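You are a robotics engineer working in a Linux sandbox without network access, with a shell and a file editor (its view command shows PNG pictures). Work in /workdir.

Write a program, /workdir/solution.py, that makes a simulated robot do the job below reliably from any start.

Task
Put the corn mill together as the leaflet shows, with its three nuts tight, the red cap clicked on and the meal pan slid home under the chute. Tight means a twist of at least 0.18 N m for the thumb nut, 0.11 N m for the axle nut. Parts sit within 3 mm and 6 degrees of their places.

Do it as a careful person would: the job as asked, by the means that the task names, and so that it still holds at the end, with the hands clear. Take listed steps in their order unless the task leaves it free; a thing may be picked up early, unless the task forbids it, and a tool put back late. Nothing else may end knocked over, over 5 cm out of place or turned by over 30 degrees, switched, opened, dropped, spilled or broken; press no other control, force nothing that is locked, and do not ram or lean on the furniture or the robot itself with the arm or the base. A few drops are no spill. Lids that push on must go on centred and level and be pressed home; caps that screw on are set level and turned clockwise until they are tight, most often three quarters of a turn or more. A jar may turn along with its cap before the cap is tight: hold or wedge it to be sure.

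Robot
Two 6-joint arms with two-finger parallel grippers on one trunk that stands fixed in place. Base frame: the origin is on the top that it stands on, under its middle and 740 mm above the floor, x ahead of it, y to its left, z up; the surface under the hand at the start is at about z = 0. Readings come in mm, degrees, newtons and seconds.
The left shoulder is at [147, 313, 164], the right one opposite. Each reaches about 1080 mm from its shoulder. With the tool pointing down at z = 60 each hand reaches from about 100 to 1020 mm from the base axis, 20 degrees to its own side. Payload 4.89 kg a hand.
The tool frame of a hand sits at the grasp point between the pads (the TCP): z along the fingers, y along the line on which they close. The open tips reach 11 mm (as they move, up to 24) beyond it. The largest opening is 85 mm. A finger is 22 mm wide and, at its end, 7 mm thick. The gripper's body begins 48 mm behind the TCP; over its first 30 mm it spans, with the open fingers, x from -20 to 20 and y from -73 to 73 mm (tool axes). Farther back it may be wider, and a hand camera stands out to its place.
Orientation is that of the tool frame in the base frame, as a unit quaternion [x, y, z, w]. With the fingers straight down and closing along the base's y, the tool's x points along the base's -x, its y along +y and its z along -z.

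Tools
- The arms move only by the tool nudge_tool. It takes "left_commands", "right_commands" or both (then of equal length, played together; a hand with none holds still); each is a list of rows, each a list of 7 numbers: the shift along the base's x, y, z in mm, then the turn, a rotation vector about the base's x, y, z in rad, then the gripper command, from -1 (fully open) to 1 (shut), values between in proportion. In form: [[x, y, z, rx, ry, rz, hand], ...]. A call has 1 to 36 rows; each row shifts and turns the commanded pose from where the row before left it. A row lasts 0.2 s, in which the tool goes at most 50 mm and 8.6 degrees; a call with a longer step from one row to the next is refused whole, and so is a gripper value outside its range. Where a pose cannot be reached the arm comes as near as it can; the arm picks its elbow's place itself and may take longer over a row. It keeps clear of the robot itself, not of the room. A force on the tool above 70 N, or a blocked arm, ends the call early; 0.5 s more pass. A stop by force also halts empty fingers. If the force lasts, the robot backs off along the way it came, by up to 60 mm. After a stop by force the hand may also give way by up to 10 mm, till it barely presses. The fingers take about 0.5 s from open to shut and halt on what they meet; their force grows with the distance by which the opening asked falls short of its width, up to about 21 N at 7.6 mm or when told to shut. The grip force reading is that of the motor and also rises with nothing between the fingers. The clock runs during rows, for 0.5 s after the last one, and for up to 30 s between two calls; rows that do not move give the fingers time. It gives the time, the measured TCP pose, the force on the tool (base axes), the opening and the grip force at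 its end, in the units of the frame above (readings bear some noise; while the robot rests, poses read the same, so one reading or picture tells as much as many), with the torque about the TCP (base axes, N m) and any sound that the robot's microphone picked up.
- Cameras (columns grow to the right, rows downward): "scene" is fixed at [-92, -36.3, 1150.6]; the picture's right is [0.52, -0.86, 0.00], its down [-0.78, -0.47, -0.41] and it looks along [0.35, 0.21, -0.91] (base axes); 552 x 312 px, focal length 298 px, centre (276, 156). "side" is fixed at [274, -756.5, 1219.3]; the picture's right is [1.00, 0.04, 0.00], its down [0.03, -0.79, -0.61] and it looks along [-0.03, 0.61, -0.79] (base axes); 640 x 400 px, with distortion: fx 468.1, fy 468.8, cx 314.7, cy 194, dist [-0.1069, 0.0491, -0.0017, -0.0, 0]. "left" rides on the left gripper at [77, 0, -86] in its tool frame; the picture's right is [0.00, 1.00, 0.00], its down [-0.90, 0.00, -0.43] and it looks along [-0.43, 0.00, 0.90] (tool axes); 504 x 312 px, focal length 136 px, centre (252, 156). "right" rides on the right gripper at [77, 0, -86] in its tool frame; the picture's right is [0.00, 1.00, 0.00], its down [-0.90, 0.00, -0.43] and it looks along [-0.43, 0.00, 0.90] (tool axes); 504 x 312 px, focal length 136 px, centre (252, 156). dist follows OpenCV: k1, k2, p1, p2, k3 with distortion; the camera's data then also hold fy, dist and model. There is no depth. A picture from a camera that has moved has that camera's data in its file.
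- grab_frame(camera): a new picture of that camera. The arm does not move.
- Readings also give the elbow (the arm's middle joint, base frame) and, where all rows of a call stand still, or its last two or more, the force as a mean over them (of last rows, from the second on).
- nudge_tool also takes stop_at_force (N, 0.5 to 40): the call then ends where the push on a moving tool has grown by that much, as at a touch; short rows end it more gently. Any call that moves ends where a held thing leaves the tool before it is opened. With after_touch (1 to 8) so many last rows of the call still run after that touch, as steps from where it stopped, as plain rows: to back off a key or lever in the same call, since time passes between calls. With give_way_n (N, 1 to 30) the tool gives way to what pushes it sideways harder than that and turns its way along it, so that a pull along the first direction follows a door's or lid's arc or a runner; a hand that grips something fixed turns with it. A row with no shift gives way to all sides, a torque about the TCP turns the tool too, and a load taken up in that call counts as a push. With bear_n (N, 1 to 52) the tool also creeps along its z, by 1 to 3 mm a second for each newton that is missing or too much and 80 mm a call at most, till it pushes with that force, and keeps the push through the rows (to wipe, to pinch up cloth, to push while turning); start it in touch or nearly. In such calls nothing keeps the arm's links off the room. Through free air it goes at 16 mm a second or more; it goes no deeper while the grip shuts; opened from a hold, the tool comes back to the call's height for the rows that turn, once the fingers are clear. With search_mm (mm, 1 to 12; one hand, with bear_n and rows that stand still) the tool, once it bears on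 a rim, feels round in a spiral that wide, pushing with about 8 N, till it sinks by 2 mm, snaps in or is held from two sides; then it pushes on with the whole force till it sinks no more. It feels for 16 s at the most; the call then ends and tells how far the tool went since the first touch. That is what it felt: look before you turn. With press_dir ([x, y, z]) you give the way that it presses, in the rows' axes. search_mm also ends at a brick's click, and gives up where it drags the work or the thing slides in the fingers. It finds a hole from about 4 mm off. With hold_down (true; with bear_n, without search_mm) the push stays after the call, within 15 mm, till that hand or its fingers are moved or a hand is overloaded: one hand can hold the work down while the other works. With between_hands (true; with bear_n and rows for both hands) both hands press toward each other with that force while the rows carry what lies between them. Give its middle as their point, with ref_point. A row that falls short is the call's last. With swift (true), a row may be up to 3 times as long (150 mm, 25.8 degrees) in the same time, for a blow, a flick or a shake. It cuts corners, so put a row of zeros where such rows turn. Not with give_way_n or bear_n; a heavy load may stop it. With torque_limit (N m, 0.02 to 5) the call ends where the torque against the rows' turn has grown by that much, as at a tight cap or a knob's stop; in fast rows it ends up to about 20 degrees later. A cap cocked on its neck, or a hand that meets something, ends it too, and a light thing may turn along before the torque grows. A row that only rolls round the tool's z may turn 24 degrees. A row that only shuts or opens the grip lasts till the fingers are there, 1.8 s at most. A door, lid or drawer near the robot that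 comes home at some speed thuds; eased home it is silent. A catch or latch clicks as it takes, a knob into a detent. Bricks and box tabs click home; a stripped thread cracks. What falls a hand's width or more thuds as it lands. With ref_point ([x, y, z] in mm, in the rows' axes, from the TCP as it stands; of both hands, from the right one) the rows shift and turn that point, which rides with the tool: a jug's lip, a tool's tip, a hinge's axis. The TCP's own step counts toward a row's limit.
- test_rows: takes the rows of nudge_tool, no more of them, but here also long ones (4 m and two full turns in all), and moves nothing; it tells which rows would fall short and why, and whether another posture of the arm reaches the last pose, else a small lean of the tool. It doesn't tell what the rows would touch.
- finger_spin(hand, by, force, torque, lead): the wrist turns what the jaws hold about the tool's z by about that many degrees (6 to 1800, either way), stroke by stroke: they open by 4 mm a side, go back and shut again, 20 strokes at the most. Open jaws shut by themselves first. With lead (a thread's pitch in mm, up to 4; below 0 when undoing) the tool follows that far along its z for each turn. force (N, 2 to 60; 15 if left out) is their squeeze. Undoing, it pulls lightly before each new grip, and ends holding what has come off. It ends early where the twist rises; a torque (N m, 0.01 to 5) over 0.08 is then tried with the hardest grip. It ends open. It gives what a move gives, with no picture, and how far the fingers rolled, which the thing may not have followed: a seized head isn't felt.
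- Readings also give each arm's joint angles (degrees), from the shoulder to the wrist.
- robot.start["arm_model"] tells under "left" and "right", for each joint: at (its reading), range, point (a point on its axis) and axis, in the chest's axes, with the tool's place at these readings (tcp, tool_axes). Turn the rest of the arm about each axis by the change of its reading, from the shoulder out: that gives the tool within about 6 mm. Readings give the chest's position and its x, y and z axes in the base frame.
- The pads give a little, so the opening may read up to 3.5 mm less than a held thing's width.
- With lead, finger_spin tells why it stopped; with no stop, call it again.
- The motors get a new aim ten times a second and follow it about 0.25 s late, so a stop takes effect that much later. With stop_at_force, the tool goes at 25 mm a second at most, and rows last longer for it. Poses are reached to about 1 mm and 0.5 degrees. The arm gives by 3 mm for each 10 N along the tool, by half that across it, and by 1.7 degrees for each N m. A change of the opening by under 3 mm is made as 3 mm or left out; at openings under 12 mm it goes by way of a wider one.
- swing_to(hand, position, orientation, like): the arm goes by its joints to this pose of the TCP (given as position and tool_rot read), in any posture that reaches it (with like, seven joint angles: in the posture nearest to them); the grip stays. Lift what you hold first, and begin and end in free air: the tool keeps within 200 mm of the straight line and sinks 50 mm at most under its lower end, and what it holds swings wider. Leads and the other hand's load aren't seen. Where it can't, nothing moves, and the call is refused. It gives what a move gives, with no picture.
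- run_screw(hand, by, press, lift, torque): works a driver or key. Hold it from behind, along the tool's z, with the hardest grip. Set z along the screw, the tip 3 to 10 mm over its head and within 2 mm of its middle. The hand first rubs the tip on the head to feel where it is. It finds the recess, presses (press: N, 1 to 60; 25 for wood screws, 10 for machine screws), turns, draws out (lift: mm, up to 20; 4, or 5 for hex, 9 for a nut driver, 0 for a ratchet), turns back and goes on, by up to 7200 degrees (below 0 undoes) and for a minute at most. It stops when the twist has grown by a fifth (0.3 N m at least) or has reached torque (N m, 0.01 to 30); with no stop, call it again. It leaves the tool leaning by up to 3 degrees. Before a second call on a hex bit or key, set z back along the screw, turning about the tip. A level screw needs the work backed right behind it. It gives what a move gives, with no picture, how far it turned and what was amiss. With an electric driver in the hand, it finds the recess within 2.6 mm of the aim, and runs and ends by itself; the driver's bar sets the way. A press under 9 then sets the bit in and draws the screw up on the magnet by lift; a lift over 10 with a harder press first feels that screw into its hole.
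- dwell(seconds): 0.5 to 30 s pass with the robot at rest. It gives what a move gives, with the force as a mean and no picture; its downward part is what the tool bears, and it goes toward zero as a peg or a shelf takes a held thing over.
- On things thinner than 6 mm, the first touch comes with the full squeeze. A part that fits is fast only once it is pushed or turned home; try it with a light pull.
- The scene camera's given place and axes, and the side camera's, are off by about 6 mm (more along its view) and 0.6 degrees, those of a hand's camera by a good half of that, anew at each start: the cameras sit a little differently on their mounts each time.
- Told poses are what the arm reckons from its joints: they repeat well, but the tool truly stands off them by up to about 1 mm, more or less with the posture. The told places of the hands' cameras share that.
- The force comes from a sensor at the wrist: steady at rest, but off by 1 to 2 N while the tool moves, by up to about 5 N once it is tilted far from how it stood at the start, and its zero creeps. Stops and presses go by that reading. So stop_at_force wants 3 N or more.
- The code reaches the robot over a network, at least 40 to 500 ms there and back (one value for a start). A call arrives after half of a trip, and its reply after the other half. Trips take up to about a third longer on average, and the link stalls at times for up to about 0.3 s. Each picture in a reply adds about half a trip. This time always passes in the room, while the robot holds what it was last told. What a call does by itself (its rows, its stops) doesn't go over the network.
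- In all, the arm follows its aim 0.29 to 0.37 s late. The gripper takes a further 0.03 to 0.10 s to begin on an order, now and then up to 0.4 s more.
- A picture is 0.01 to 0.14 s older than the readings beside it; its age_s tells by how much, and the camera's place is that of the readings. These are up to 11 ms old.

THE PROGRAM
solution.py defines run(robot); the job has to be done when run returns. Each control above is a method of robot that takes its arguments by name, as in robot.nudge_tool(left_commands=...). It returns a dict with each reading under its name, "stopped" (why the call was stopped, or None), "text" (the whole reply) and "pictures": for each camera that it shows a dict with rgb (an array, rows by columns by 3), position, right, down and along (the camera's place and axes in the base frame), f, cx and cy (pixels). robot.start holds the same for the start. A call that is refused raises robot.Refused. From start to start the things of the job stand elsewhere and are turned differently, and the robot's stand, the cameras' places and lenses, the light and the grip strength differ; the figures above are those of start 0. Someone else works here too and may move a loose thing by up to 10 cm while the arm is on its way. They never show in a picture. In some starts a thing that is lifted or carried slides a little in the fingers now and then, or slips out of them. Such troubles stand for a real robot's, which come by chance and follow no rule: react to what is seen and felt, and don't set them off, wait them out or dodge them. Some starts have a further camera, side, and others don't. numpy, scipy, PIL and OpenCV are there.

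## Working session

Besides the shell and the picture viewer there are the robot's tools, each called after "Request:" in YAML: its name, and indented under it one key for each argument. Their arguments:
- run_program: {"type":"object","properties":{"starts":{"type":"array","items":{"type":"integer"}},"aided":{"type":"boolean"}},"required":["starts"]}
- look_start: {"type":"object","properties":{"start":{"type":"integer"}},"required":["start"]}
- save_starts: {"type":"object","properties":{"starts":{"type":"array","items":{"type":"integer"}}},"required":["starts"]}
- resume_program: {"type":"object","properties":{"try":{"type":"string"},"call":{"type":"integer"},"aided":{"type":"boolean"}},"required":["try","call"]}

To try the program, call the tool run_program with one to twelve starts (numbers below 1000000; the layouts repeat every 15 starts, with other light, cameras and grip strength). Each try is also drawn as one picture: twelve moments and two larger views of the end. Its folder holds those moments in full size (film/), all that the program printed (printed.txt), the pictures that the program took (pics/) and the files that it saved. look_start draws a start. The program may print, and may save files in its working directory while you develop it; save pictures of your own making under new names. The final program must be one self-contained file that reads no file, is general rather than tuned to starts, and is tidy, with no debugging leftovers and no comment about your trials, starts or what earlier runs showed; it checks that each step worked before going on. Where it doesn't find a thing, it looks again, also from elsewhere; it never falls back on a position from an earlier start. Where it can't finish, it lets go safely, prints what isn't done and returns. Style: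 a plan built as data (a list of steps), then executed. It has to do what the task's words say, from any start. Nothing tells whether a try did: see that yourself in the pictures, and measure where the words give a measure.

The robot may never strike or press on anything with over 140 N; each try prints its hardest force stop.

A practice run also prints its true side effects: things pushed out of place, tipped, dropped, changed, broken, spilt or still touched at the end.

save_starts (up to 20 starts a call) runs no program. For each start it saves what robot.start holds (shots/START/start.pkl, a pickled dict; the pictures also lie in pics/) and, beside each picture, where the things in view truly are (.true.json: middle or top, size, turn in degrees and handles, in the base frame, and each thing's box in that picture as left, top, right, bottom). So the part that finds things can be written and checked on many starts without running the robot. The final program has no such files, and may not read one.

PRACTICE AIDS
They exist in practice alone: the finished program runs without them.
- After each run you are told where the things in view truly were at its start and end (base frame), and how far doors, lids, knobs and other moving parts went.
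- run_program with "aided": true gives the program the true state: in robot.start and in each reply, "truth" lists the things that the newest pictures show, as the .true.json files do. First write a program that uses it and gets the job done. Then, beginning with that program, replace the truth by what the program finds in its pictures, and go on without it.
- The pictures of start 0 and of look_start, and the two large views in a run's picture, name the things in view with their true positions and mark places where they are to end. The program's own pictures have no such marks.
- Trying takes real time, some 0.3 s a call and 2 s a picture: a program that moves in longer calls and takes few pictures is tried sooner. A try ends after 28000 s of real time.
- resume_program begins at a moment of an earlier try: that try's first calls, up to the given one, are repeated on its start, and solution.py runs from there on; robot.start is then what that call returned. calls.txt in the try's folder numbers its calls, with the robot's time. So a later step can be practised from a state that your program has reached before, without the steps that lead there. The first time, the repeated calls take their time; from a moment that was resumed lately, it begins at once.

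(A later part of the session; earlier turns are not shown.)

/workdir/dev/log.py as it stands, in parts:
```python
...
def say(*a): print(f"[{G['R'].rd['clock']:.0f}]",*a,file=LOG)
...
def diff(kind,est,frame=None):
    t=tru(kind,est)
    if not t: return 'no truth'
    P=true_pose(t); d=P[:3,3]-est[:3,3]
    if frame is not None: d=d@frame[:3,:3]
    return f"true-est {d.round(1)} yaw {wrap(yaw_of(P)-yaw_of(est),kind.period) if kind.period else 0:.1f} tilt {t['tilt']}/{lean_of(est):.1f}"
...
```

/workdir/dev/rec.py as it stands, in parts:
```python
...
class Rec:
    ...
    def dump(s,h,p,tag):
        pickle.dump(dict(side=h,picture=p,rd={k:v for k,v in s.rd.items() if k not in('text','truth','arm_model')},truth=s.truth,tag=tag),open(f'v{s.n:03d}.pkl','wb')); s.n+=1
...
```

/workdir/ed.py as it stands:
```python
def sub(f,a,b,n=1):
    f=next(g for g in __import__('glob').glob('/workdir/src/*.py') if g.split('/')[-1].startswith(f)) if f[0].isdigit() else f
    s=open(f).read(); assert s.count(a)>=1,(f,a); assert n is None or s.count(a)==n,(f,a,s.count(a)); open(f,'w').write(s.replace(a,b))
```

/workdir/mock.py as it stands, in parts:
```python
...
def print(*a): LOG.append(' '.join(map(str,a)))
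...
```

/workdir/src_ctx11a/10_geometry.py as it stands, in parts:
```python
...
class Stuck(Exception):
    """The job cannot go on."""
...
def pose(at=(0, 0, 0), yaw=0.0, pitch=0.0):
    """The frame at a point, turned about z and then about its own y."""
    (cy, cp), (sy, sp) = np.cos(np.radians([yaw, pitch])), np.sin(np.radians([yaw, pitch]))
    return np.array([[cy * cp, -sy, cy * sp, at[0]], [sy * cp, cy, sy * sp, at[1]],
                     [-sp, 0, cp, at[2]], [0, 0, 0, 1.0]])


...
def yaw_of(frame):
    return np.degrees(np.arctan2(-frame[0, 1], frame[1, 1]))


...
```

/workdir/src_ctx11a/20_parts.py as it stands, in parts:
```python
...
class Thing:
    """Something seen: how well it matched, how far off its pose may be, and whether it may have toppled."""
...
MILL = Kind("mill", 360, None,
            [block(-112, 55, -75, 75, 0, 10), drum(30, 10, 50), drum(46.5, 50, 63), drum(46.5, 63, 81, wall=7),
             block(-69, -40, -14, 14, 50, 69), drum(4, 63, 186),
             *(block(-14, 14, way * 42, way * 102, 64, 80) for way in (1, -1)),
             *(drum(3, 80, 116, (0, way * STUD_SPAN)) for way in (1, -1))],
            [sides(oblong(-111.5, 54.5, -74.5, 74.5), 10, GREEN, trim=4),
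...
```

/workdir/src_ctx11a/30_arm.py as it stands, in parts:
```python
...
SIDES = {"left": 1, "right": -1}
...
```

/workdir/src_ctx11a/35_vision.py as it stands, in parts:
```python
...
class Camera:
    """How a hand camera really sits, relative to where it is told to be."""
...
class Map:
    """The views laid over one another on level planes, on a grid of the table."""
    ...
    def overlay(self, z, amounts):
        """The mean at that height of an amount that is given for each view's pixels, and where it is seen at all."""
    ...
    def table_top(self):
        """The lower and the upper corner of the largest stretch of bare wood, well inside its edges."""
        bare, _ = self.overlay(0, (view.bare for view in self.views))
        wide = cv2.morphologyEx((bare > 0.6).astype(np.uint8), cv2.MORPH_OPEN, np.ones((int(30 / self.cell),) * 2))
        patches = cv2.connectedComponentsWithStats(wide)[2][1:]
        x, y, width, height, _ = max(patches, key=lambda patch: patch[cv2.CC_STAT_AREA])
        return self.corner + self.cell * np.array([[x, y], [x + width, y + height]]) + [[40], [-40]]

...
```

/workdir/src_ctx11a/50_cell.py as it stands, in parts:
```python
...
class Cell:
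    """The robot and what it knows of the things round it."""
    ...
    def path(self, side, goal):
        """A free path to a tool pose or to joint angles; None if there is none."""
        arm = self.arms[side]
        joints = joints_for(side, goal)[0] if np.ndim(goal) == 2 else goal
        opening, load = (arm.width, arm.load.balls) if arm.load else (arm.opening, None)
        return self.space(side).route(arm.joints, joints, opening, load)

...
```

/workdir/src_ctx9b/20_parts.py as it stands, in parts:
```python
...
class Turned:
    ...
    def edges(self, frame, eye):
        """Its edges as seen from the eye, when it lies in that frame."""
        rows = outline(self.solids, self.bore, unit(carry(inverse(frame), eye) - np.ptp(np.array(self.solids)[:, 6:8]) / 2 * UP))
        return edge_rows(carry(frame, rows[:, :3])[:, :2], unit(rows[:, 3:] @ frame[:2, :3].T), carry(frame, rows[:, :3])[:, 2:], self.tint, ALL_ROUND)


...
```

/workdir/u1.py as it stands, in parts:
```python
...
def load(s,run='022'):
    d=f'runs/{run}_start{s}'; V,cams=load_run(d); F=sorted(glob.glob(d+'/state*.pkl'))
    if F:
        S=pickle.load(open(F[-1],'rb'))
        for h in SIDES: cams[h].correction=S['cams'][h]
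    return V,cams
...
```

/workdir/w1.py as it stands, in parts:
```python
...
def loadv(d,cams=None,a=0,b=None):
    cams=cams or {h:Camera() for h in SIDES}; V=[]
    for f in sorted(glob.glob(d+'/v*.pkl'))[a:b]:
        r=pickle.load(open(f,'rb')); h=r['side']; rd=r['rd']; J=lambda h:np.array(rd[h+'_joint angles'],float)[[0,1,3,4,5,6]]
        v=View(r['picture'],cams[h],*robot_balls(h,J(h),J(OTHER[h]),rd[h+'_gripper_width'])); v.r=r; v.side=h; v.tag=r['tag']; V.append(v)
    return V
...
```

```bash
cd /workdir && cat > dev/x9.py <<'EOF'
_prep9=Cell.prepare
def prepare9(self):
    _prep9(self)
    say('loose',[(t.kind.name,t.pose[:2,3].round(),round(t.match,2)) for t in self.loose],'table',self.table,'leaflet',self.leaflet.pose[:2,3],yaw_of(self.leaflet.pose))
    pickle.dump(dict(cams={h:self.cameras[h].correction for h in SIDES},mill=self.mill.pose,leaflet=self.leaflet.pose,table=self.table),open('prep.pkl','wb'))
    if abs(self.mill.pose[1,3]+70)<10: raise Stuck('enough')
Cell.prepare=prepare9
_bo=bring_over
def bring_over(cell,side,step,start):
    try: return _bo(cell,side,step,start)
    except Setback:
        a=cell.arms[side]
        pickle.dump(dict(side=side,joints=cell.joints,pose=a.pose,load=a.load.pose,width=a.width,things=[(t.kind.name,t.pose,t.doubt) for t in cell.things],mill_for=cell.mill_for,call=G['R'].calls),open('bring.pkl','wb'))
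        say('joints',cell.joints)
        raise
EOF
python build.py dev/rec.py dev/log.py dev/x9.py; cat src/30_arm.py
```

```text
2180 lines


# ---------------------------------------------------------------- the robot's shape

SIDES = {"left": 1, "right": -1}
OTHER = {"left": "right", "right": "left"}
JOINT_LOW = np.array([-165, -90, 8, -60, 12, -170])
JOINT_HIGH = np.array([165, 105, 160, 268, 165, 170])
UPPER_ARM, FOREARM, ARM_OFFSET, WRIST_LINK, TOOL_LENGTH = 425, 392, 134, 100, 242
FULL_OPENING, PAD_HALF_WIDTH, PAD_BALLS = 85.0, 11.0, 16
CAMERA_AT = np.array([77.0, 0, -86])
STAND = [drum(55, 0, 45), block(-115, 55, -22, 22, 45, 105)]
BASES = [drum(68, 0, 70, (60, y), top=80) for y in (420, -420)]
POLE = np.array([-15.0, 0, 100]), np.array([-220.0, 0, 800])
LINK_MARGIN, HAND_MARGIN, STAND_MARGIN, SHOULDER_PADDING = 25.0, 20.0, 10.0, 8.0


def tip_reach(opening):
    """How far the finger tips lie beyond the TCP."""
    return np.sqrt(57.5 ** 2 - (opening / 2 - 5.5) ** 2) - 33


def hand_balls(opening):
    """The gripper as balls (x, y, z, radius) in the tool frame; the pads come first."""
    tip, half = tip_reach(opening), opening / 2
    signs = list(itertools.product((1, -1), repeat=2))
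    balls = [(5 * i, j * (half + 6.3), tip - z, 6.3) for i, j in signs for z in (6.3, 15, 24, 33)]
    links = (((half + 21, tip - 48), (55 + 0.06 * opening, -62 - 0.22 * opening), 10, 9.5),
             ((half + 8, tip - 44), (14, -78), 11, 8))
    for start, end, x, radius in links:
        balls += [(i * x, j * y, z, radius) for i, j in signs for y, z in np.linspace(start, end, 4)]
    balls += [(0, y, z, 19) for y, z in ((-10, -65), (10, -65), (-22, -82), (22, -82), (-45, -82), (45, -82))]
    balls += [(24 * np.cos(a), 24 * np.sin(a), -105, 15) for a in np.arange(8) * np.pi / 4]
    balls += [(-40, j * 8, -96 + i * 8, 14) for i, j in signs]
    balls += [(82 + i * 9, j * 9, -95 - i * 4, 15) for i, j in signs]
    return np.array(balls + [(52, 0, -110, 10), (0, 0, -135, 39)], float)


def skeleton(side, joints):
    """The points and axes of an arm for rows of joint angles, and its tool poses."""
    j1, j2, j3, j4, j5, j6 = np.radians(np.atleast_2d(joints)).T[..., None]
    sign, zero = SIDES[side], np.zeros_like(j1)
    ahead = np.hstack([np.cos(j1), -sign * np.sin(j1), zero])
    inward = np.hstack([-np.sin(j1), -sign * np.cos(j1), zero])

    def leaning(angle):
        return np.sin(angle) * ahead + np.cos(angle) * UP

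    base = np.array([60.0, 420 * sign, 164]) + zero
    elbow = base + 7 * inward + UPPER_ARM * leaning(j2)
    wrist1 = elbow + FOREARM * leaning(j2 + j3)
    wrist2 = wrist1 + (ARM_OFFSET - 7) * inward
    link = leaning(j2 + j3 - j4 + np.pi / 2)
    wrist3 = wrist2 + WRIST_LINK * link
    z = np.cos(j5) * inward + np.sin(j5) * leaning(j2 + j3 - j4 + np.pi)
    x = -np.cos(j6) * link + sign * np.sin(j6) * np.cross(z, link)
    tool = np.tile(np.eye(4), (len(z), 1, 1))
    tool[:, :3] = np.stack([x, np.cross(z, x), z, wrist3 + TOOL_LENGTH * z], -1)
    return dict(base=base, inward=inward, upper=leaning(j2), elbow=elbow, wrist1=wrist1,
                wrist2=wrist2, wrist3=wrist3, link=link, z=z, tool=tool)


def joints_for(side, tools):
    """The elbow-up joint angles for tool poses; NaN where there are none in range."""
    tools = np.asarray(tools).reshape(-1, 4, 4)
    sign, x, z = SIDES[side], tools[:, :3, 0], tools[:, :3, 2]
    wrist = tools[:, :3, 3] - TOOL_LENGTH * z - [60, 420 * sign, 164]
    with np.errstate(invalid="ignore"):
        heading = np.arctan2(wrist[:, 1], wrist[:, 0]) + sign * np.arcsin(ARM_OFFSET / length(wrist[:, :2]))
        ahead = np.stack([np.cos(heading), np.sin(heading), 0 * heading], -1)
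        inward = sign * np.cross(ahead, UP)
        link = unit(sign * np.cross(inward, z))
        wrist = wrist - WRIST_LINK * link
        out, up = (wrist * ahead).sum(1), wrist[:, 2]
        j3 = np.arccos((out ** 2 + up ** 2 - UPPER_ARM ** 2 - FOREARM ** 2) / (2 * UPPER_ARM * FOREARM))
        j2 = np.arctan2(out, up) - np.arctan2(FOREARM * np.sin(j3), UPPER_ARM + FOREARM * np.cos(j3))
        j4 = j2 + j3 + np.pi / 2 - np.arctan2((link * ahead).sum(1), link[:, 2])
        j5 = np.arccos((z * inward).sum(1))
        j6 = np.arctan2(sign * (np.cross(z, link) * x).sum(1), -(link * x).sum(1))
        joints = np.degrees(np.stack([-sign * heading, j2, j3, j4, j5, j6], -1))
        joints[~((joints > JOINT_LOW) & (joints < JOINT_HIGH)).all(1)] = np.nan
    return joints


def limbs(bones):
    """An arm's links as capsules (start, end, radius): those at its shoulder, then the outer ones."""
    base, inward, elbow = bones["base"], bones["inward"], bones["elbow"]
    shoulder, w1, w2, w3 = base + 138 * inward, bones["wrist1"], bones["wrist2"], bones["wrist3"]
    inner = [(base - 164 * UP, base, 60), (base + 15 * inward, shoulder, 69),
             (shoulder, shoulder + 60 * bones["upper"], 66), (shoulder, shoulder + UPPER_ARM * bones["upper"], 53)]
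    outer = [(elbow + 25 * inward, elbow + 146 * inward, 66), (elbow, w1, 40), (w1 - 15 * inward, w2, 40),
             (w2 - 20 * bones["link"], w3, 40), (w3 - 20 * bones["z"], w3 + 97 * bones["z"], 40)]
    return inner, outer


def balls_along(capsules):
    """Capsules as rows of balls, one row for each posture."""
    rows = []
    for a, b, radius in capsules:
        count = int(length(b - a).max() / (0.8 * radius)) + 2
        centres = np.linspace(a, b, count, axis=1)
        rows.append(np.concatenate([centres, np.full_like(centres[..., :1], radius)], -1))
    return np.concatenate(rows, 1)


def balls_at(tools, balls):
    """Balls given in the tool frame, for each tool pose."""
    centres = np.einsum("nij,kj->nki", tools[:, :3, :3], balls[:, :3]) + tools[:, None, :3, 3]
    return np.concatenate([centres, np.broadcast_to(balls[:, 3:], centres[..., :1].shape)], -1)


def whole_arm(side, joints):
    """One posture of an arm with its hand, as capsules."""
    bones = skeleton(side, joints)
    hand = [((0, -40, -60), (0, 40, -60), 40), ((0, -45, -10), (0, 45, -10), 30), ((-30, 0, -100), (80, 0, -95), 28)]
    hand = [(carry(bones["tool"][0], a), carry(bones["tool"][0], b), radius) for a, b, radius in hand]
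    inner, outer = limbs(bones)
    return [(a[0], b[0], radius) for a, b, radius in inner + outer] + hand


# ---------------------------------------------------------------- keeping clear

ROOM = np.array([[-420, -860], [790, 860]])
JOINT_COST = np.array([1, 1, 1, 0.5, 0.5, 0.3])
TRAVEL_HEIGHT = 150.0


def effort(start, end):
    """How much an arm has to move between two postures."""
    return length((end - start) * JOINT_COST)


@dataclass
class Space:
    """What one arm has to keep clear of: the table, the things on it and the robot itself."""
    side: str
    things: list
    other_joints: np.ndarray

    def clearance(self, joints, opening, load=None):
        """The room to spare for each posture, negative where it collides; load is balls in the tool frame."""
        spare = np.full(len(joints), -np.inf)
        valid = np.isfinite(joints).all(1)
        if not valid.any():
            return spare
        bones = skeleton(self.side, joints[valid])
        inner, outer = limbs(bones)
        gripper = hand_balls(opening)
        own = gripper if load is None else np.vstack([gripper, load])
        hand = balls_at(bones["tool"], own)
        front = np.concatenate([hand, balls_along(outer[2:])], 1)
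        shoulder = balls_along(inner[1:])
        balls = np.concatenate([front, balls_along(outer[:2]), shoulder], 1)
        centres, radii = balls[..., :3], balls[..., 3]
        order = np.arange(balls.shape[1])
        is_hand, is_shoulder = order < len(own), order >= balls.shape[1] - shoulder.shape[1]
        kept = radii + np.select([order < len(gripper), is_hand], [HAND_MARGIN, 0], LINK_MARGIN)
        body = [off_segment(group[..., :3], a[:, None], b[:, None]) - kept[:, :group.shape[1]] - radius
                for group, capsules in ((front, inner), (hand, outer[:2])) for a, b, radius in capsules]
        body += [off_segment(centres, a, b) - kept - radius
                 for a, b, radius in whole_arm(OTHER[self.side], self.other_joints) + [(*POLE, 25)]]
        body += [depth_off(STAND, centres) - radii - STAND_MARGIN,
                 depth_off(BASES, front[..., :3]) - kept[:, :front.shape[1]]]
        least = np.min([room.min(1) for room in body], 0)
        least = np.where(least < 0, least, 2 * least + 4)
        walls = np.minimum(centres[..., :2] - ROOM[0], ROOM[1] - centres[..., :2]).min(-1) - radii
        least = np.minimum(least, np.minimum(walls.min(1), (centres[..., 2] - radii)[:, PAD_BALLS:].min(1) - 4))
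        kept = radii + np.select([is_hand, is_shoulder], [0, -SHOULDER_PADDING], 8)
        for thing in self.things:
            local = carry(inverse(thing.pose), centres)
            near = length(local) < thing.kind.extent + radii + 60
            room = np.full(radii.shape, 50.0)
            room[near] = depth_off(thing.kind.solids, local[near]) - kept[near] - thing.doubt
            least = np.minimum(least, np.where(is_shoulder & (room > 0), 50, room).min(1))
        spare[valid] = least
        return spare

    def room_at(self, tools, opening, load=None):
        return self.clearance(joints_for(self.side, tools), opening, load)

    def sweep(self, start, goal):
        """Joint angles from start to goal, in steps that a row can make."""
        tools = skeleton(self.side, np.linspace(start, goal, 25))["tool"]
        shift = length(np.diff(tools[:, :3, 3], axis=0)).max() / 42
        turn = max(np.degrees(length(turn_between(a, b))) for a, b in zip(tools, tools[1:])) / 7.5
        return np.linspace(start, goal, int(24 * max(shift, turn)) + 2)

    def route(self, start, goal, opening, load=None, berth=20.0):
        """Tool poses of a free path between two postures, by way of others if need be; None if there is none."""
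        if length(goal - start) < 1:
            return []
        ends = self.clearance(np.array([start, goal]), opening, load)
        if ends[1] < -3:
            return None
        floor = min(skeleton(self.side, [start, goal])["tool"][:, 2, 3].min(), TRAVEL_HEIGHT) - 5
        known = {}

        def leg(i, j):
            if (i, j) not in known:
                steps = self.sweep(stops[i], stops[j])
                fine = np.linspace(stops[i], stops[j], 2 * len(steps) - 1)
                tools = skeleton(self.side, fine)["tool"]
                away = length(tools[:, None, :3, 3] - end_points)
                wanted = np.minimum(ends - 2 + berth / 130 * away, berth).min(1)
                free = tools[:, 2, 3].min() > floor and (self.clearance(fine, opening, load) > wanted).all()
                known[i, j] = steps[1:] if free else None
            return known[i, j]

        end_tools = skeleton(self.side, [start, goal])["tool"]
        end_points = end_tools[:, :3, 3]
        stops = [start, goal]
        for end, tool in zip((start, goal), end_tools):
            for rise in (40, 100, 180):
                stops.extend(joints_for(self.side, [raised(tool, rise), tool @ pose((0, 0, -rise))]))
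            for (out, z), share in itertools.product(((280, 380), (400, 200), (400, 330), (560, 330)), (0, 0.5)):
                stop = posture(self.side, 0, out, z)
                stop[[0, 5]] = (end + share * (start + goal - 2 * end))[[0, 5]]
                stops.append(stop)
        usable = 2 + np.flatnonzero(self.clearance(np.array(stops[2:]), opening, load) > 5)
        chains = [(0, *via, 1) for count in range(3) for via in itertools.permutations(usable, count)]
        chains.sort(key=lambda chain: sum(effort(stops[i], stops[j]) + 5 for i, j in zip(chain, chain[1:])))
        for chain in chains:
            pairs = list(zip(chain, chain[1:]))
            if all(leg(*pair) is not None for pair in pairs[:1] + pairs[:0:-1]):
                return skeleton(self.side, np.vstack([leg(*pair) for pair in pairs]))["tool"]
        return self.route(start, goal, opening, load, 5.0) if berth > 5 else None


def posture(side, heading, out, z):
    """The joint angles with the tool down, that far out along a heading (positive outward) and that high."""
    sign = SIDES[side]
    joints = joints_for(side, pose((60 + out, (420 - ARM_OFFSET) * sign, z), 0, 180))[0]
    joints[0] = -heading
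    return joints


def robot_balls(side, joints, other_joints, opening):
    """What of the robot may show in a hand camera's picture, as balls: its body and arms, then that hand's fingers."""
    balls = [[(0, 0, 20, 52), (20, 0, 75, 42), (-40, 0, 75, 42), (-90, 0, 75, 42)]]
    balls.append(balls_along([(POLE[0][None], POLE[1][None], 25)])[0])
    balls.append(balls_along([(a[None], b[None], radius) for a, b, radius in whole_arm(OTHER[side], other_joints)])[0])
    bones, fingers = skeleton(side, joints), hand_balls(opening)
    inner, outer = limbs(bones)
    balls.append(balls_along(inner + outer[:2])[0])
    return np.vstack(balls), balls_at(bones["tool"], fingers[fingers[:, 2] > -90])[0]
```

Request:
run_program:
  starts: [144,147]
  aided: true

```text
start 144: the program ran to its end; ended at 224 s after 75 calls; force stops 0; side effects: none; picture: runs/036_start144/film.png
truly, at the start (base frame, mm): thrust ring middle [421.0, -90.0, 4.0], turned 55.0 degrees; square drive sleeve middle [477.0, -177.0, 50.0], turned -157.0 degrees; cone burr middle [156.0, 338.0, 12.0], turned -103.0 degrees; feed worm middle [185.0, 55.0, 19.0], turned -164.0 degrees; burr ring middle [331.0, 202.0, 6.0], turned -84.0 degrees; corn hopper middle [390.0, -370.0, 28.0], turned -93.0 degrees; stud spacer middle [139.0, -100.0, 4.0], turned -15.0 degrees; stud spacer middle [228.0, -560.0, 4.0], turned -15.0 degrees; spacing collar middle [444.0, 79.0, 8.0], turned 56.0 degrees; mill crank middle [497.0, 269.0, 29.0], turned -68.0 degrees; crank grip middle [229.0, -375.0, 20.0], turned -12.0 degrees; meal pan middle [491.0, -290.0, 16.0], turned -4.0 degrees; thumb nut middle [415.0, -22.0, 8.0], turned -135.0 degrees; thumb nut middle [192.0, -215.0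, 8.0], turned 139.0 degrees; grip cap middle [163.0, -396.0, 7.0], turned 115.0 degrees; axle nut middle [288.0, -324.0, 10.0], turned 43.0 degrees
truly, at the end (base frame, mm): thrust ring middle [421.0, -90.0, 4.0], turned 55.0 degrees; square drive sleeve middle [477.0, -177.0, 50.0], turned -157.0 degrees; cone burr middle [156.0, 338.0, 12.0], turned -103.0 degrees; feed worm middle [185.0, 55.0, 19.0], turned -164.0 degrees; burr ring middle [331.0, 202.0, 6.0], turned -84.0 degrees; corn hopper middle [390.0, -370.0, 28.0], turned -93.0 degrees; stud spacer middle [139.0, -100.0, 4.0], turned -15.0 degrees; stud spacer middle [228.0, -560.0, 4.0], turned -15.0 degrees; spacing collar middle [444.0, 79.0, 8.0], turned 56.0 degrees; mill crank middle [497.0, 269.0, 29.0], turned -68.0 degrees; crank grip middle [229.0, -375.0, 20.0], turned -12.0 degrees; meal pan middle [491.0, -290.0, 16.0], turned -4.0 degrees; thumb nut middle [415.0, -22.0, 8.0], turned -135.0 degrees; thumb nut middle [192.0, -215.0, 8.0], turned 139.0 degrees; grip cap middle [163.0, -396.0, 7.0], turned 115.0 degrees; axle nut middle [288.0, -324.0, 10.0], turned 43.0 degrees

start 147: the program ran to its end; ended at 1340 s after 549 calls; force stops 0; side effects: none; picture: runs/036_start147/film.png
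truly, at the start (base frame, mm): thrust ring middle [349.0, 78.0, 4.0], turned -129.0 degrees; square drive sleeve middle [123.0, -162.0, 50.0], turned -2.0 degrees; cone burr middle [274.0, 73.0, 12.0], turned 80.0 degrees; feed worm middle [417.0, 201.0, 19.0], turned 54.0 degrees; burr ring middle [81.0, 221.0, 6.0], turned -78.0 degrees; corn hopper middle [390.0, -454.0, 28.0], turned -141.0 degrees; stud spacer middle [468.0, -134.0, 4.0], turned 135.0 degrees; stud spacer middle [382.0, -297.0, 4.0], turned -62.0 degrees; spacing collar middle [420.0, -19.0, 8.0], turned -120.0 degrees; mill crank middle [378.0, 307.0, 29.0], turned 3.0 degrees; crank grip middle [143.0, -586.0, 20.0], turned 18.0 degrees; meal pan middle [186.0, -441.0, 16.0], turned 72.0 degrees; thumb nut middle [448.0, -210.0, 8.0], turned -5.0 degrees; thumb nut middle [172.0, 0.0, 8.0], turned -9.0 degrees; grip cap middle [227.0, -346.0, 7.0], turned 115.0 degrees; axle nut middle [418.0, 71.0, 10.0], turned -153.0 degrees
truly, at the end (base frame, mm): cone burr middle [310.0, -121.0, 86.0], turned 91.0 degrees; feed worm middle [310.0, -121.0, 117.0], turned 1.0 degrees; burr ring middle [310.0, -120.0, 86.0], turned 90.0 degrees; corn hopper middle [310.0, -121.0, 120.0], turned -91.0 degrees; stud spacer middle [310.0, -32.0, 101.0], turned 150.0 degrees; stud spacer middle [310.0, -208.0, 101.0], turned -31.0 degrees; spacing collar middle [310.0, -120.0, 144.0], turned -89.0 degrees; mill crank middle [327.0, -120.0, 181.0], turned 1.0 degrees; crank grip middle [409.0, -119.0, 182.0], turned 92.0 degrees; meal pan middle [237.0, -121.0, 26.0], turned -90.0 degrees; thumb nut middle [310.0, -32.0, 112.0], turned -54.0 degrees; thumb nut middle [310.0, -208.0, 112.0], turned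 -52.0 degrees; grip cap middle [410.0, -119.0, 209.0], turned 131.0 degrees; axle nut middle [310.0, -120.0, 183.0], turned 175.0 degrees; cactus middle [660.0, 700.0, 81.0], turned -50.0 degrees
```

```bash
cd /workdir && cat runs/036_start144/log.txt | cut -c1-1200; echo; grep -n "PICK\|!!\|DONE\|joints\|prepared\|INSP\|SURV" runs/036_start147/log.txt | cut -c1-200 | tail -40; ls runs/036_start147/*.pkl | tail -3; cat src/32_grasp.py
```

```text
[195] prepared {'left': array([310.16, -69.21,   0.03]), 'right': array([310.6 , -70.31,   0.03])} 12 []
[195] loose [('burr ring', array([331., 203.]), np.float64(0.85)), ('mill crank', array([491., 286.]), np.float64(0.78)), ('meal pan', array([ 491., -289.]), np.float64(0.73)), ('stud spacer', array([ 140., -100.]), np.float64(0.79)), ('spacing collar', array([445.,  80.]), np.float64(0.78)), ('thumb nut', array([416., -22.]), np.float64(0.76)), ('cone burr', array([155., 339.]), np.float64(0.74)), ('thumb nut', array([ 192., -215.]), np.float64(0.72)), ('axle nut', array([ 289., -324.]), np.float64(0.72)), ('feed worm', array([186.,  56.]), np.float64(0.66)), ('thrust ring', array([421., -90.]), np.float64(0.64)), ('square drive sleeve', array([ 477., -177.]), np.float64(0.6))] table [[ -36. -328.]
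 [ 732.  524.]] leaflet [545.35 -89.1 ] 0.5281736593066038
[195] !! Not done: meal pan, thrust ring, square drive sleeve, cone burr, feed worm, burr ring, corn hopper, stud spacer, stud spacer, thumb nut, thumb nut, spacing collar, mill crank, axle nut, crank grip, grip cap (enough)
[224] END

1:[117] prepared {'left': array([ 309.93, -118.96,   -0.07]), 'right': array([ 310.56, -119.58,   -0.15])} 16 []
4:[157] PICK meal pan [ 187. -440.] right lean 24 worth 13.7 park 45 call 51
6:[186] PICK meal pan [ 310. -360.] right lean 0 worth 14.1 park 45 call 67
10:[219] DONE meal pan (array([-73.6,  -1.4,  10. ]), -90.0, 0) call 84
11:[225] PICK thrust ring [349.  79.] right lean 0 worth 12.6 park 45 call 87
15:[249] DONE thrust ring (array([-0.6, -0.4, 63. ]), -148.0, 0) call 101
16:[255] PICK square drive sleeve [ 123. -162.] right lean 0 worth 14.3 park 45 call 104
21:[283] DONE square drive sleeve (array([-0.6, -0.4, 71. ]), 0.0, 0) call 118
22:[290] PICK cone burr [274.  74.] right lean 0 worth 12.6 park 45 call 121
26:[317] DONE cone burr (array([-0.6, -0.4, 74. ]), 90.0, 0) call 136
27:[328] PICK feed worm [416. 200.] left lean 0 worth 10.2 park 10 call 140
34:[371] DONE feed worm (array([ 0.4, -1.4, 98. ]), 1.0, 0) call 159
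35:[386] PICK burr ring [ 80. 222.] right lean 0 worth 10.7 park 45 call 163
40:[424] DONE burr ring (array([-0.6, -0.4, 80. ]), 90.0, 0) call 179
41:[431] PICK corn hopper [ 391. -453.] right lean 0 worth 13.5 park 45 call 182
48:[470] DONE corn hopper (array([-0.6, -1.4, 92. ]), -91.0, 0) call 199
49:[476] PICK stud spacer [ 469. -133.] right lean 0 worth 12.6 park 45 call 202
54:[499] DONE stud spacer (array([-0.6, 87.6, 97. ]), 150.0, 0) call 216
55:[504] PICK stud spacer [ 383. -296.] right lean 0 worth 12.4 park 45 call 219
60:[530] DONE stud spacer (array([ -0.6, -88.4,  97. ]), -31.0, 0) call 235
61:[536] PICK thumb nut [ 448. -209.] right lean 0 worth 10.7 park 45 call 238
74:[659] DONE thumb nut (array([ -0.6,  87.6, 105. ]), -54.0, 0) call 287
75:[664] PICK thumb nut [172.   1.] right lean 0 worth 10.6 park 45 call 290
88:[797] DONE thumb nut (array([ -0.6, -88.4, 105. ]), -52.0, 0) call 345
89:[803] PICK spacing collar [420. -18.] right lean 0 worth 14.1 park 45 call 348
94:[828] DONE spacing collar (array([  0.4,  -0.4, 136. ]), -89.0, 0) call 362
95:[838] PICK mill crank [361. 307.] left lean 0 worth 12.9 park 10 call 366
100:[870] DONE mill crank (array([ -0.1,  -0.4, 152. ]), 0.0, 0) call 382
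101:[876] PICK axle nut [417.  72.] left lean 0 worth 14.2 park 10 call 385
114:[991] DONE axle nut (array([ -0.6,  -0.4, 173. ]), 175.0, 0) call 431
115:[1009] PICK crank grip [ 144. -586.] right lean 10 worth 12.3 park 10 call 435
117:[1049] PICK crank grip [ 290. -400.] left lean 0 worth 10.2 park 10 call 452
123:[1080] DONE crank grip (array([ 99.4,   0.6, 162. ]), 91.0, 0) call 468
124:[1232] PICK grip cap [ 228. -346.] left lean 10 worth 13.7 park 160 call 504
126:[1287] PICK grip cap [ 250. -340.] left lean 0 worth 11.6 park 10 call 522
134:[1329] DONE grip cap (array([ 99.4,   0.6, 202. ]), 131.0, 0) call 546
runs/036_start147/v097.pkl
runs/036_start147/v098.pkl
runs/036_start147/v099.pkl


# ---------------------------------------------------------------- choosing a grasp

FINGER_ROOM, BACKING = 7.0, 110.0
TILTS = (0, -10, 10, -17, 17, -24, 24, -32, 32, -40, 40)
RIGHTING_TILTS = (45, -45, 32, -32, 58, -58)
PARKS = ((45, 400), (10, 400), (90, 280), (160, 280))


def parked(side, heading=45, out=400):
    return posture(side, heading, out, 380)


def grasps(kind, tilt=0.0):
    """Tool poses in a part's frame; a hand that leans by tilt, about its closing line, grips near the middle."""
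    hold, side, slope = kind.hold, 1 if tilt >= 0 else -1, np.radians(abs(tilt))
    tool = pose(pitch=180 + tilt)
    lowest = carry(tool, (-side * PAD_HALF_WIDTH, 0, tip_reach(hold.width)))
    overhang = min((PAD_HALF_WIDTH + (4 if tilt and kind.height <= 20 else 0)) * np.cos(slope),
                   min(kind.height / 3, 5) / max(np.tan(slope), 1e-6))
    tool = shifted(tool, (side * overhang, 0, hold.low) - lowest)
    spots = hold.spots
    if tilt:
        nearest = min(abs(x) for x, _ in spots)
        spots = sorted({(x, (yaw + turn) % 360) for x, yaw in spots for turn in (0, 180) if abs(x) == nearest})
    return np.array([pose((x, 0, 0), yaw) @ tool for x, yaw in spots])


def open_width(kind):
    return kind.hold.width + 2 * FINGER_ROOM


def alike(kind, frame):
    """The poses in which a part looks as it does in this one."""
    return np.array([frame @ pose(yaw=yaw) for yaw in np.arange(0, 360, kind.period or 15)])


def room_along(space, tools, shifts, opening):
    """The least room over the shifts, for an array of tool poses."""
    single, where = np.unique(tools.reshape(-1, 16).round(3) + 0.0, axis=0, return_inverse=True)
    single, room = single.reshape(-1, 4, 4), np.full(len(single), np.inf)
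    for by in shifts:
        free = room > 0
        room[free] = np.minimum(room[free], space.room_at(shifted(single[free], by), opening))
    return room[where.ravel()].reshape(tools.shape[:-2])


def rises(top):
    """Shifts straight up, from none to top."""
    return [(0, 0, z) for z in np.linspace(0, top, int(top / 35) + 2)]


def room_over(space, tools, opening):
    """The room for leaving tool poses of one lean straight up (first row) and along the tool's axis (second row)."""
    straight = room_along(space, tools, rises(70), opening)
    if lean_of(tools[0]) > 175:
        return np.array([straight, straight])
    backed = [space.room_at(tools @ pose((0, 0, -back)), opening) for back in np.linspace(0, BACKING, 5)]
    return np.array([straight, np.min(backed, 0)])


def hover(space, tool, opening):
    """The free pose from which a hand comes to a tool pose.

    It lies straight over it, up to the height that clears every loose part, unless a leaning hand has more room
    along its axis.
    """
    straight, backward = room_over(space, tool[None], opening)[:, 0]
    if min(backward, 10) > max(straight, -2):
        return tool @ pose((0, 0, -BACKING))
    poses = np.array([raised(tool, rise) for rise in np.linspace(0, max(TRAVEL_HEIGHT - tool[2, 3], 70), 8)])
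    return poses[np.flatnonzero(space.room_at(poses, opening) > 0).max(initial=3)]


def toward(start, goal, rise):
    """The pose that lies so much higher than start, on the straight way to a higher goal."""
    way = goal[:3, 3] - start[:3, 3]
    return shifted(start, way * rise / way[2]) if way[2] > rise else raised(start, rise)


@dataclass
class Carry:
    """A way to move a part: by which arm, with the other in which posture, by which grasp and to where."""
    thing: Thing
    side: str
    park: np.ndarray
    grasp: np.ndarray
    goal: np.ndarray
    worth: float

    def likeness(self, other):
        """From 0 for another part or arm to 1 for much the same grasp."""
        if self.thing.kind is not other.thing.kind or self.side != other.side:
            return 0.0
        same_lean = abs(lean_of(self.grasp) - lean_of(other.grasp)) < 1
        return 1.0 if same_lean and np.degrees(length(turn_between(self.grasp, other.grasp))) < 40 else 0.3


def carries(thing, things, joints, goals, shifts, tilt=0.0, all_round=False):
    """The ways to take a part to one of the goals, which it nears by the shifts.

    With all_round, the hand needs room at every goal that its wrist can turn to.
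    """
    kind, choices, found = thing.kind, grasps(thing.kind, tilt), []
    for side, (heading, out) in itertools.product(SIDES, PARKS):
        park = parked(OTHER[side], heading, out)
        space = Space(side, [other for other in things if other is not thing], park)
        at_part = room_over(space, thing.pose @ choices, open_width(kind)).max(0)
        usable, at_part = choices[at_part > 0], at_part[at_part > 0]
        if not len(usable):
            continue
        at_goal = room_along(space, goals[:, None] @ usable, shifts, open_width(kind))
        if all_round:
            at_goal = np.minimum(at_goal, np.where(np.isfinite(at_goal), at_goal, np.inf).min(0))
        start = joints_for(side, thing.pose @ usable)
        end = joints_for(side, goals[:, None] @ usable).reshape(*at_goal.shape, 6)
        cost = (effort(joints[side], start) + effort(start, end) + effort(joints[OTHER[side]], park)
                + 10 * np.maximum(start[:, 1] - 35, 0))
        worth = np.minimum(at_part, 10) + np.minimum(at_goal, 10) / 2 - cost / 100
        worth = np.where(at_goal > 0, worth, -np.inf)
        found += [Carry(thing, side, park, grasp, goals[column.argmax()], column.max())
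                  for grasp, column in zip(usable, worth.T) if column.max() > -np.inf]
    return found
```

View /workdir/runs/035_start147/film.png

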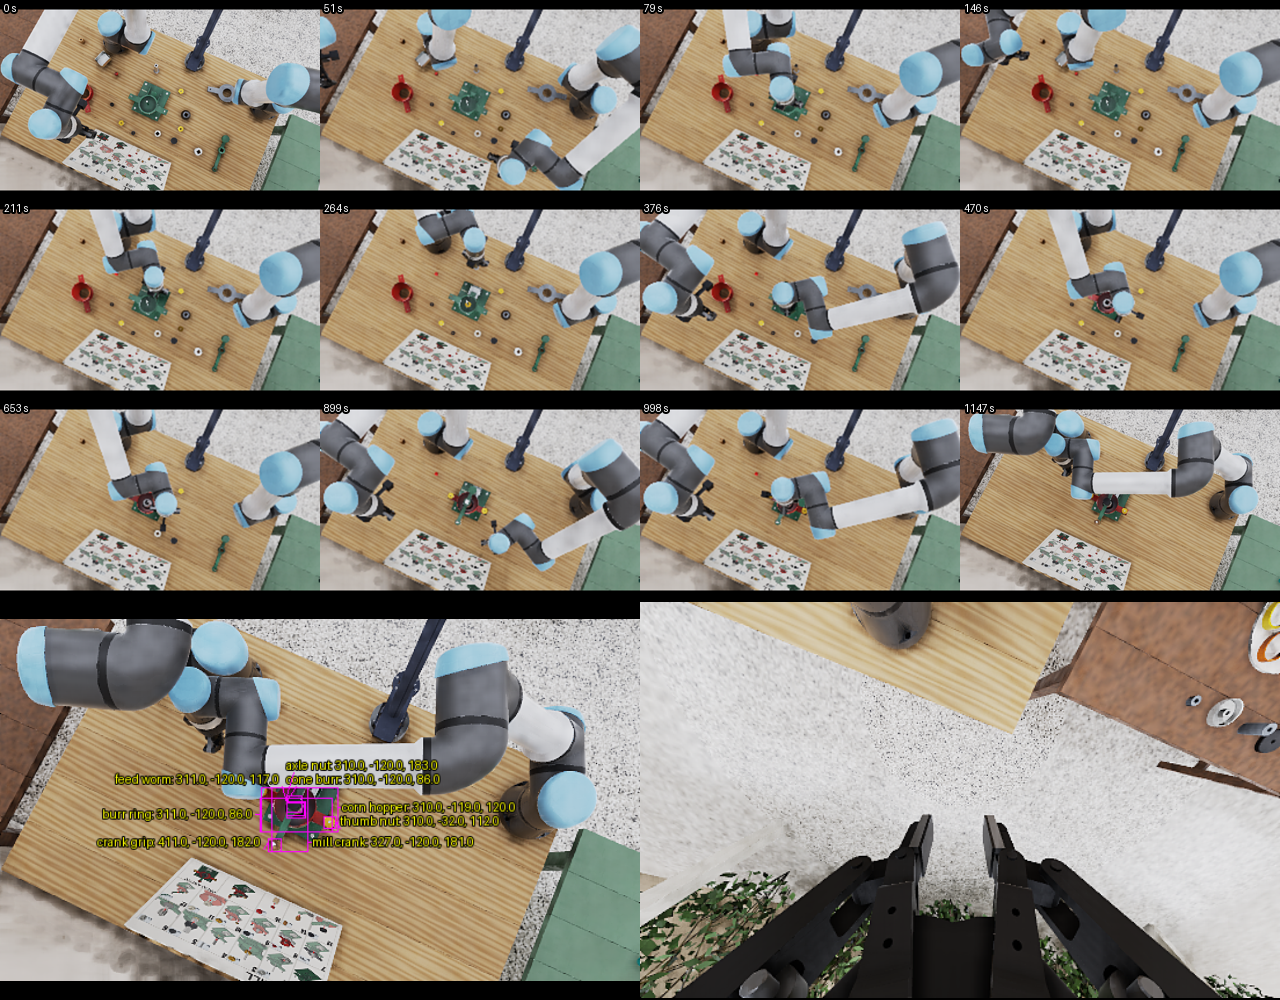

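```bash
cd /workdir && ls -d runs/0{28,29,30,32,33,34,36}* | tr '\n' ' '; du -sh runs; df -h . | tail -1; sed -n 1,30p w19.py; cat > w32.py <<'EOF'
exec(open('w1.py').read())
def prep(d):
    f=glob.glob(d+'/prep.pkl') or sorted(glob.glob(d+'/state*.pkl'))
    S=pickle.load(open(f[0],'rb')); cams={h:Camera(S['cams'][h]) for h in SIDES}
    return S,cams
if __name__=='__main__':
    d='runs/036_start144'; S,cams=prep(d); V=loadv(d,cams,2); print(len(V),[v.side[0] for v in V])
    mill=Thing(MILL,S['mill']); ims=[]
    for views in (V[:22],V):
        M=Map(views,4.0,[mill]); bare,seen=M.overlay(0,(v.bare for v in views)); print(M.table_top())
        rgb=np.dstack([M.overlay(0,(v.image[...,c] for v in views))[0] for c in (2,1,0)])*[110,155,185]
        wide=cv2.morphologyEx((bare>0.6).astype(np.uint8),cv2.MORPH_OPEN,np.ones((7,7)))
        ims+=[np.clip(rgb,0,255).astype(np.uint8),np.dstack([wide*255,(bare>.6)*255,seen*255]).astype(np.uint8)]
    cv2.imwrite('v/w32.png',cv2.resize(np.hstack(ims),None,fx=1.5,fy=1.5))
EOF
python w32.py
```

```text
runs/028_start73 runs/028_start74 runs/028_start76 runs/028_start78 runs/028_start80 runs/028_start83 runs/028_start85 runs/028_start86 runs/029_start102 runs/029_start104 runs/029_start90 runs/029_start91 runs/029_start93 runs/029_start95 runs/029_start97 runs/029_start98 runs/030_start105 runs/030_start108 runs/030_start109 runs/030_start110 runs/030_start111 runs/030_start113 runs/030_start114 runs/030_start116 runs/030_start117 runs/030_start118 runs/030_start119 runs/030_start129 runs/032_start135 runs/032_start139 runs/032_start73 runs/032_start74 runs/032_start78 runs/032_start80 runs/033_start60 runs/033_start61 runs/033_start62 runs/033_start64 runs/033_start66 runs/033_start67 runs/033_start68 runs/033_start69 runs/034_start70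 runs/034_start71 runs/034_start72 runs/034_start73 runs/034_start74 runs/034_start75 runs/034_start76 runs/034_start77 runs/034_start78 runs/034_start79 runs/036_start144 runs/036_start147 14G	runs
/dev/vda        252G   18G   64G  23% /
# inspect-view sets with truth
exec(open('w17.py').read().split("if __name__=='__main__':\n    ims")[0])
import re
def inspections(pattern='runs/03[3-9]*'):
    for d in sorted(glob.glob(pattern)):
        f=d+'/insp.pkl'
        if not os.path.exists(d+'/log.txt'): continue
        if not os.path.exists(f):
            cams,mill=cams_for(d); L=[]
            for l in open(d+'/log.txt'):
                m=re.search(r'INSPECT (.*?) \[ *(-?[\d.]+) +(-?[\d.]+) *\].* v (\d+) (\d+) ',l)
                if not m: continue
                W=loadv(d,cams,int(m[4]),int(m[5])); at=np.array([float(m[2]),float(m[3])])
                if not W: continue
                name=W[0].tag[8:]; T=[t for v in W for t in v.r['truth'] if t['name']==name and length(np.array(t['centre'][:2])-at)<40]
                if not T: continue
                k=int(m[4]); far=[v for v in loadv(d,cams,k-4,k) if v.tag.startswith('search')]
                known=known_in(W+far,mill,np.array(T[0]['centre'])); L.append((d,name,T[0],W,far,[(k.kind.name,k.pose,k.doubt) for k in known if k is mill or gap(k.pose,pose((*at,0)))>8]))
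            for x in L:
                for v in x[3]+x[4]: v.r={'picture':v.r['picture'],'truth':[]}
            pickle.dump(L,open(f,'wb'))
        K=dict(KINDS,mill=MILL)
        yield from [(d,name,t,A,B,[Thing(K[n],p,doubt=q) for n,p,q in known]) for d,name,t,A,B,known in pickle.load(open(f,'rb'))]
if __name__=='__main__':
    ims=[]; seen=set()
    for d,name,t,A,B,known in inspections():
        key=(d,tuple(t['centre']))
        if name==sys.argv[1] and eval(sys.argv[2]) and key not in seen:
            seen.add(key); print(d[-2:],t['centre'],t['yaw'],t['tilt'],[v.eye[2].round() for v in A]); h=int(sys.argv[3])
            ims+=[crop(v,[],t['centre'],h,180//(2*h+1)) for v in (A*4)[:4]]
35 ['l', 'l', 'l', 'l', 'l', 'l', 'l', 'l', 'l', 'l', 'l', 'l', 'r', 'r', 'r', 'r', 'r', 'r', 'r', 'r', 'r', 'r', 'r', 'l', 'l', 'l', 'l', 'l', 'l', 'r', 'r', 'r', 'r', 'r', 'r']
[[ -36. -328.]
 [ 732.  524.]]
[[ -36. -328.]
 [ 728.  532.]]
```

View /workdir/v/w32.png

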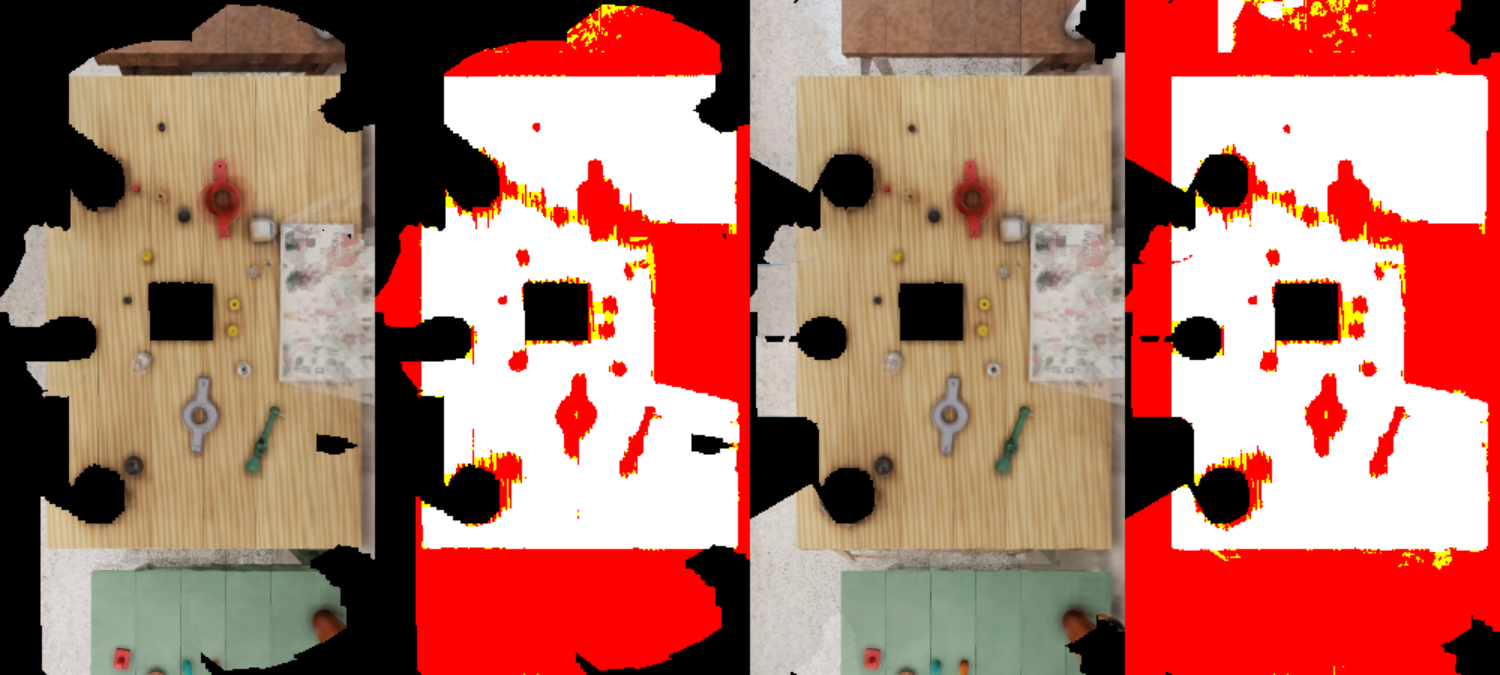

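```bash
cd /workdir && cat > /tmp/e.py <<'EOF'
import sys; sys.path.insert(0,'/workdir')
from ed import sub
sub('35','''        """The lower and the upper corner of the largest stretch of bare wood, well inside its edges."""''',
'''        """The lower and the upper corner of the oblong whose rows and columns all show bare wood, less a margin."""''')
sub('35','''        patches = cv2.connectedComponentsWithStats(wide)[2][1:]
        x, y, width, height, _ = max(patches, key=lambda patch: patch[cv2.CC_STAT_AREA])
        return self.corner + self.cell * np.array([[x, y], [x + width, y + height]]) + [[40], [-40]]
''','''        rows = longest_run(wide.sum(1) > 50 / self.cell)
        columns = longest_run(wide[slice(*rows)].sum(0) > 50 / self.cell)
        return self.corner + self.cell * np.c_[columns, rows] + [[40], [-40]]
''')
sub('35','''class Map:''','''def longest_run(flags):
    """Where the longest run of true flags begins and ends."""
    return max(np.flatnonzero(np.diff(np.r_[0, flags, 0])).reshape(-1, 2), key=np.ptp)


class Map:''')
EOF
python /tmp/e.py; cat > w33.py <<'EOF'
exec(open('w32.py').read().split("if __name__")[0])
D=[d for d in sorted(glob.glob('runs/02[5-9]*')+glob.glob('runs/03*')) if glob.glob(d+'/v020.pkl') and (glob.glob(d+'/state*.pkl') or glob.glob(d+'/prep.pkl'))][int(sys.argv[1])::2]
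for d in D:
    try: S,cams=prep(d)
    except Exception as e: print(d,e); continue
    V=[v for v in loadv(d,cams,2,24) if v.tag=='cal']
    if len(V)<10: continue
    mill=Thing(MILL,S['mill']); T=Map(V,4.0,[mill]).table_top()
    print(d[5:],len(V),S['mill'][:2,3].round(),(T-[S['mill'][:2,3]]).round().ravel(),flush=True)
EOF
export OMP_NUM_THREADS=1 OPENBLAS_NUM_THREADS=1; (timeout 560 python w33.py 0 > a.txt 2>&1 & timeout 560 python w33.py 1 > b.txt 2>&1; wait); cat a.txt b.txt | sort
```

```text
027_start60 22 [260. 130.] [-348. -590.  420.  598.]
027_start61 22 [ 311. -120.] [-347. -588.  417.  596.]
027_start62 22 [310. -20.] [-350. -588.  414.  596.]
027_start64 22 [310.  79.] [-350. -591.  418.  597.]
027_start66 22 [310. -20.] [-346. -588.  414.  592.]
027_start67 22 [ 311. -120.] [-347. -592.  417.  596.]
027_start69 22 [310. -69.] [-350. -591.  418.  593.]
027_start70 22 [310. -20.] [-350. -588.  414.  592.]
027_start71 22 [310. -20.] [-346. -588.  418.  592.]
027_start72 22 [ 310. -120.] [-346. -592.  418.  596.]
030_start105 22 [260. 131.] [-348. -595.  416.  589.]
030_start108 22 [ 311. -120.] [-347. -592.  417.  596.]
030_start109 22 [310.  79.] [-346. -591.  418.  593.]
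030_start110 22 [310. -19.] [-346. -589.  414.  591.]
030_start111 22 [310. -20.] [-350. -588.  418.  592.]
030_start113 22 [310.  80.] [-350. -592.  418.  596.]
030_start114 22 [311. -69.] [-347. -591.  417.  593.]
030_start116 22 [310. -20.] [-346. -592.  422.  592.]
030_start117 22 [ 310. -120.] [-350. -588.  418.  596.]
030_start118 22 [309. -20.] [-345. -592.  419.  592.]
030_start119 22 [311. -71.] [-347. -589.  413.  595.]
030_start129 22 [310. -70.] [-346. -590.  414.  590.]
036_start144 22 [311. -70.] [-347. -586.  417.  594.]
036_start147 22 [ 311. -120.] [-347. -588.  413.  600.]
```

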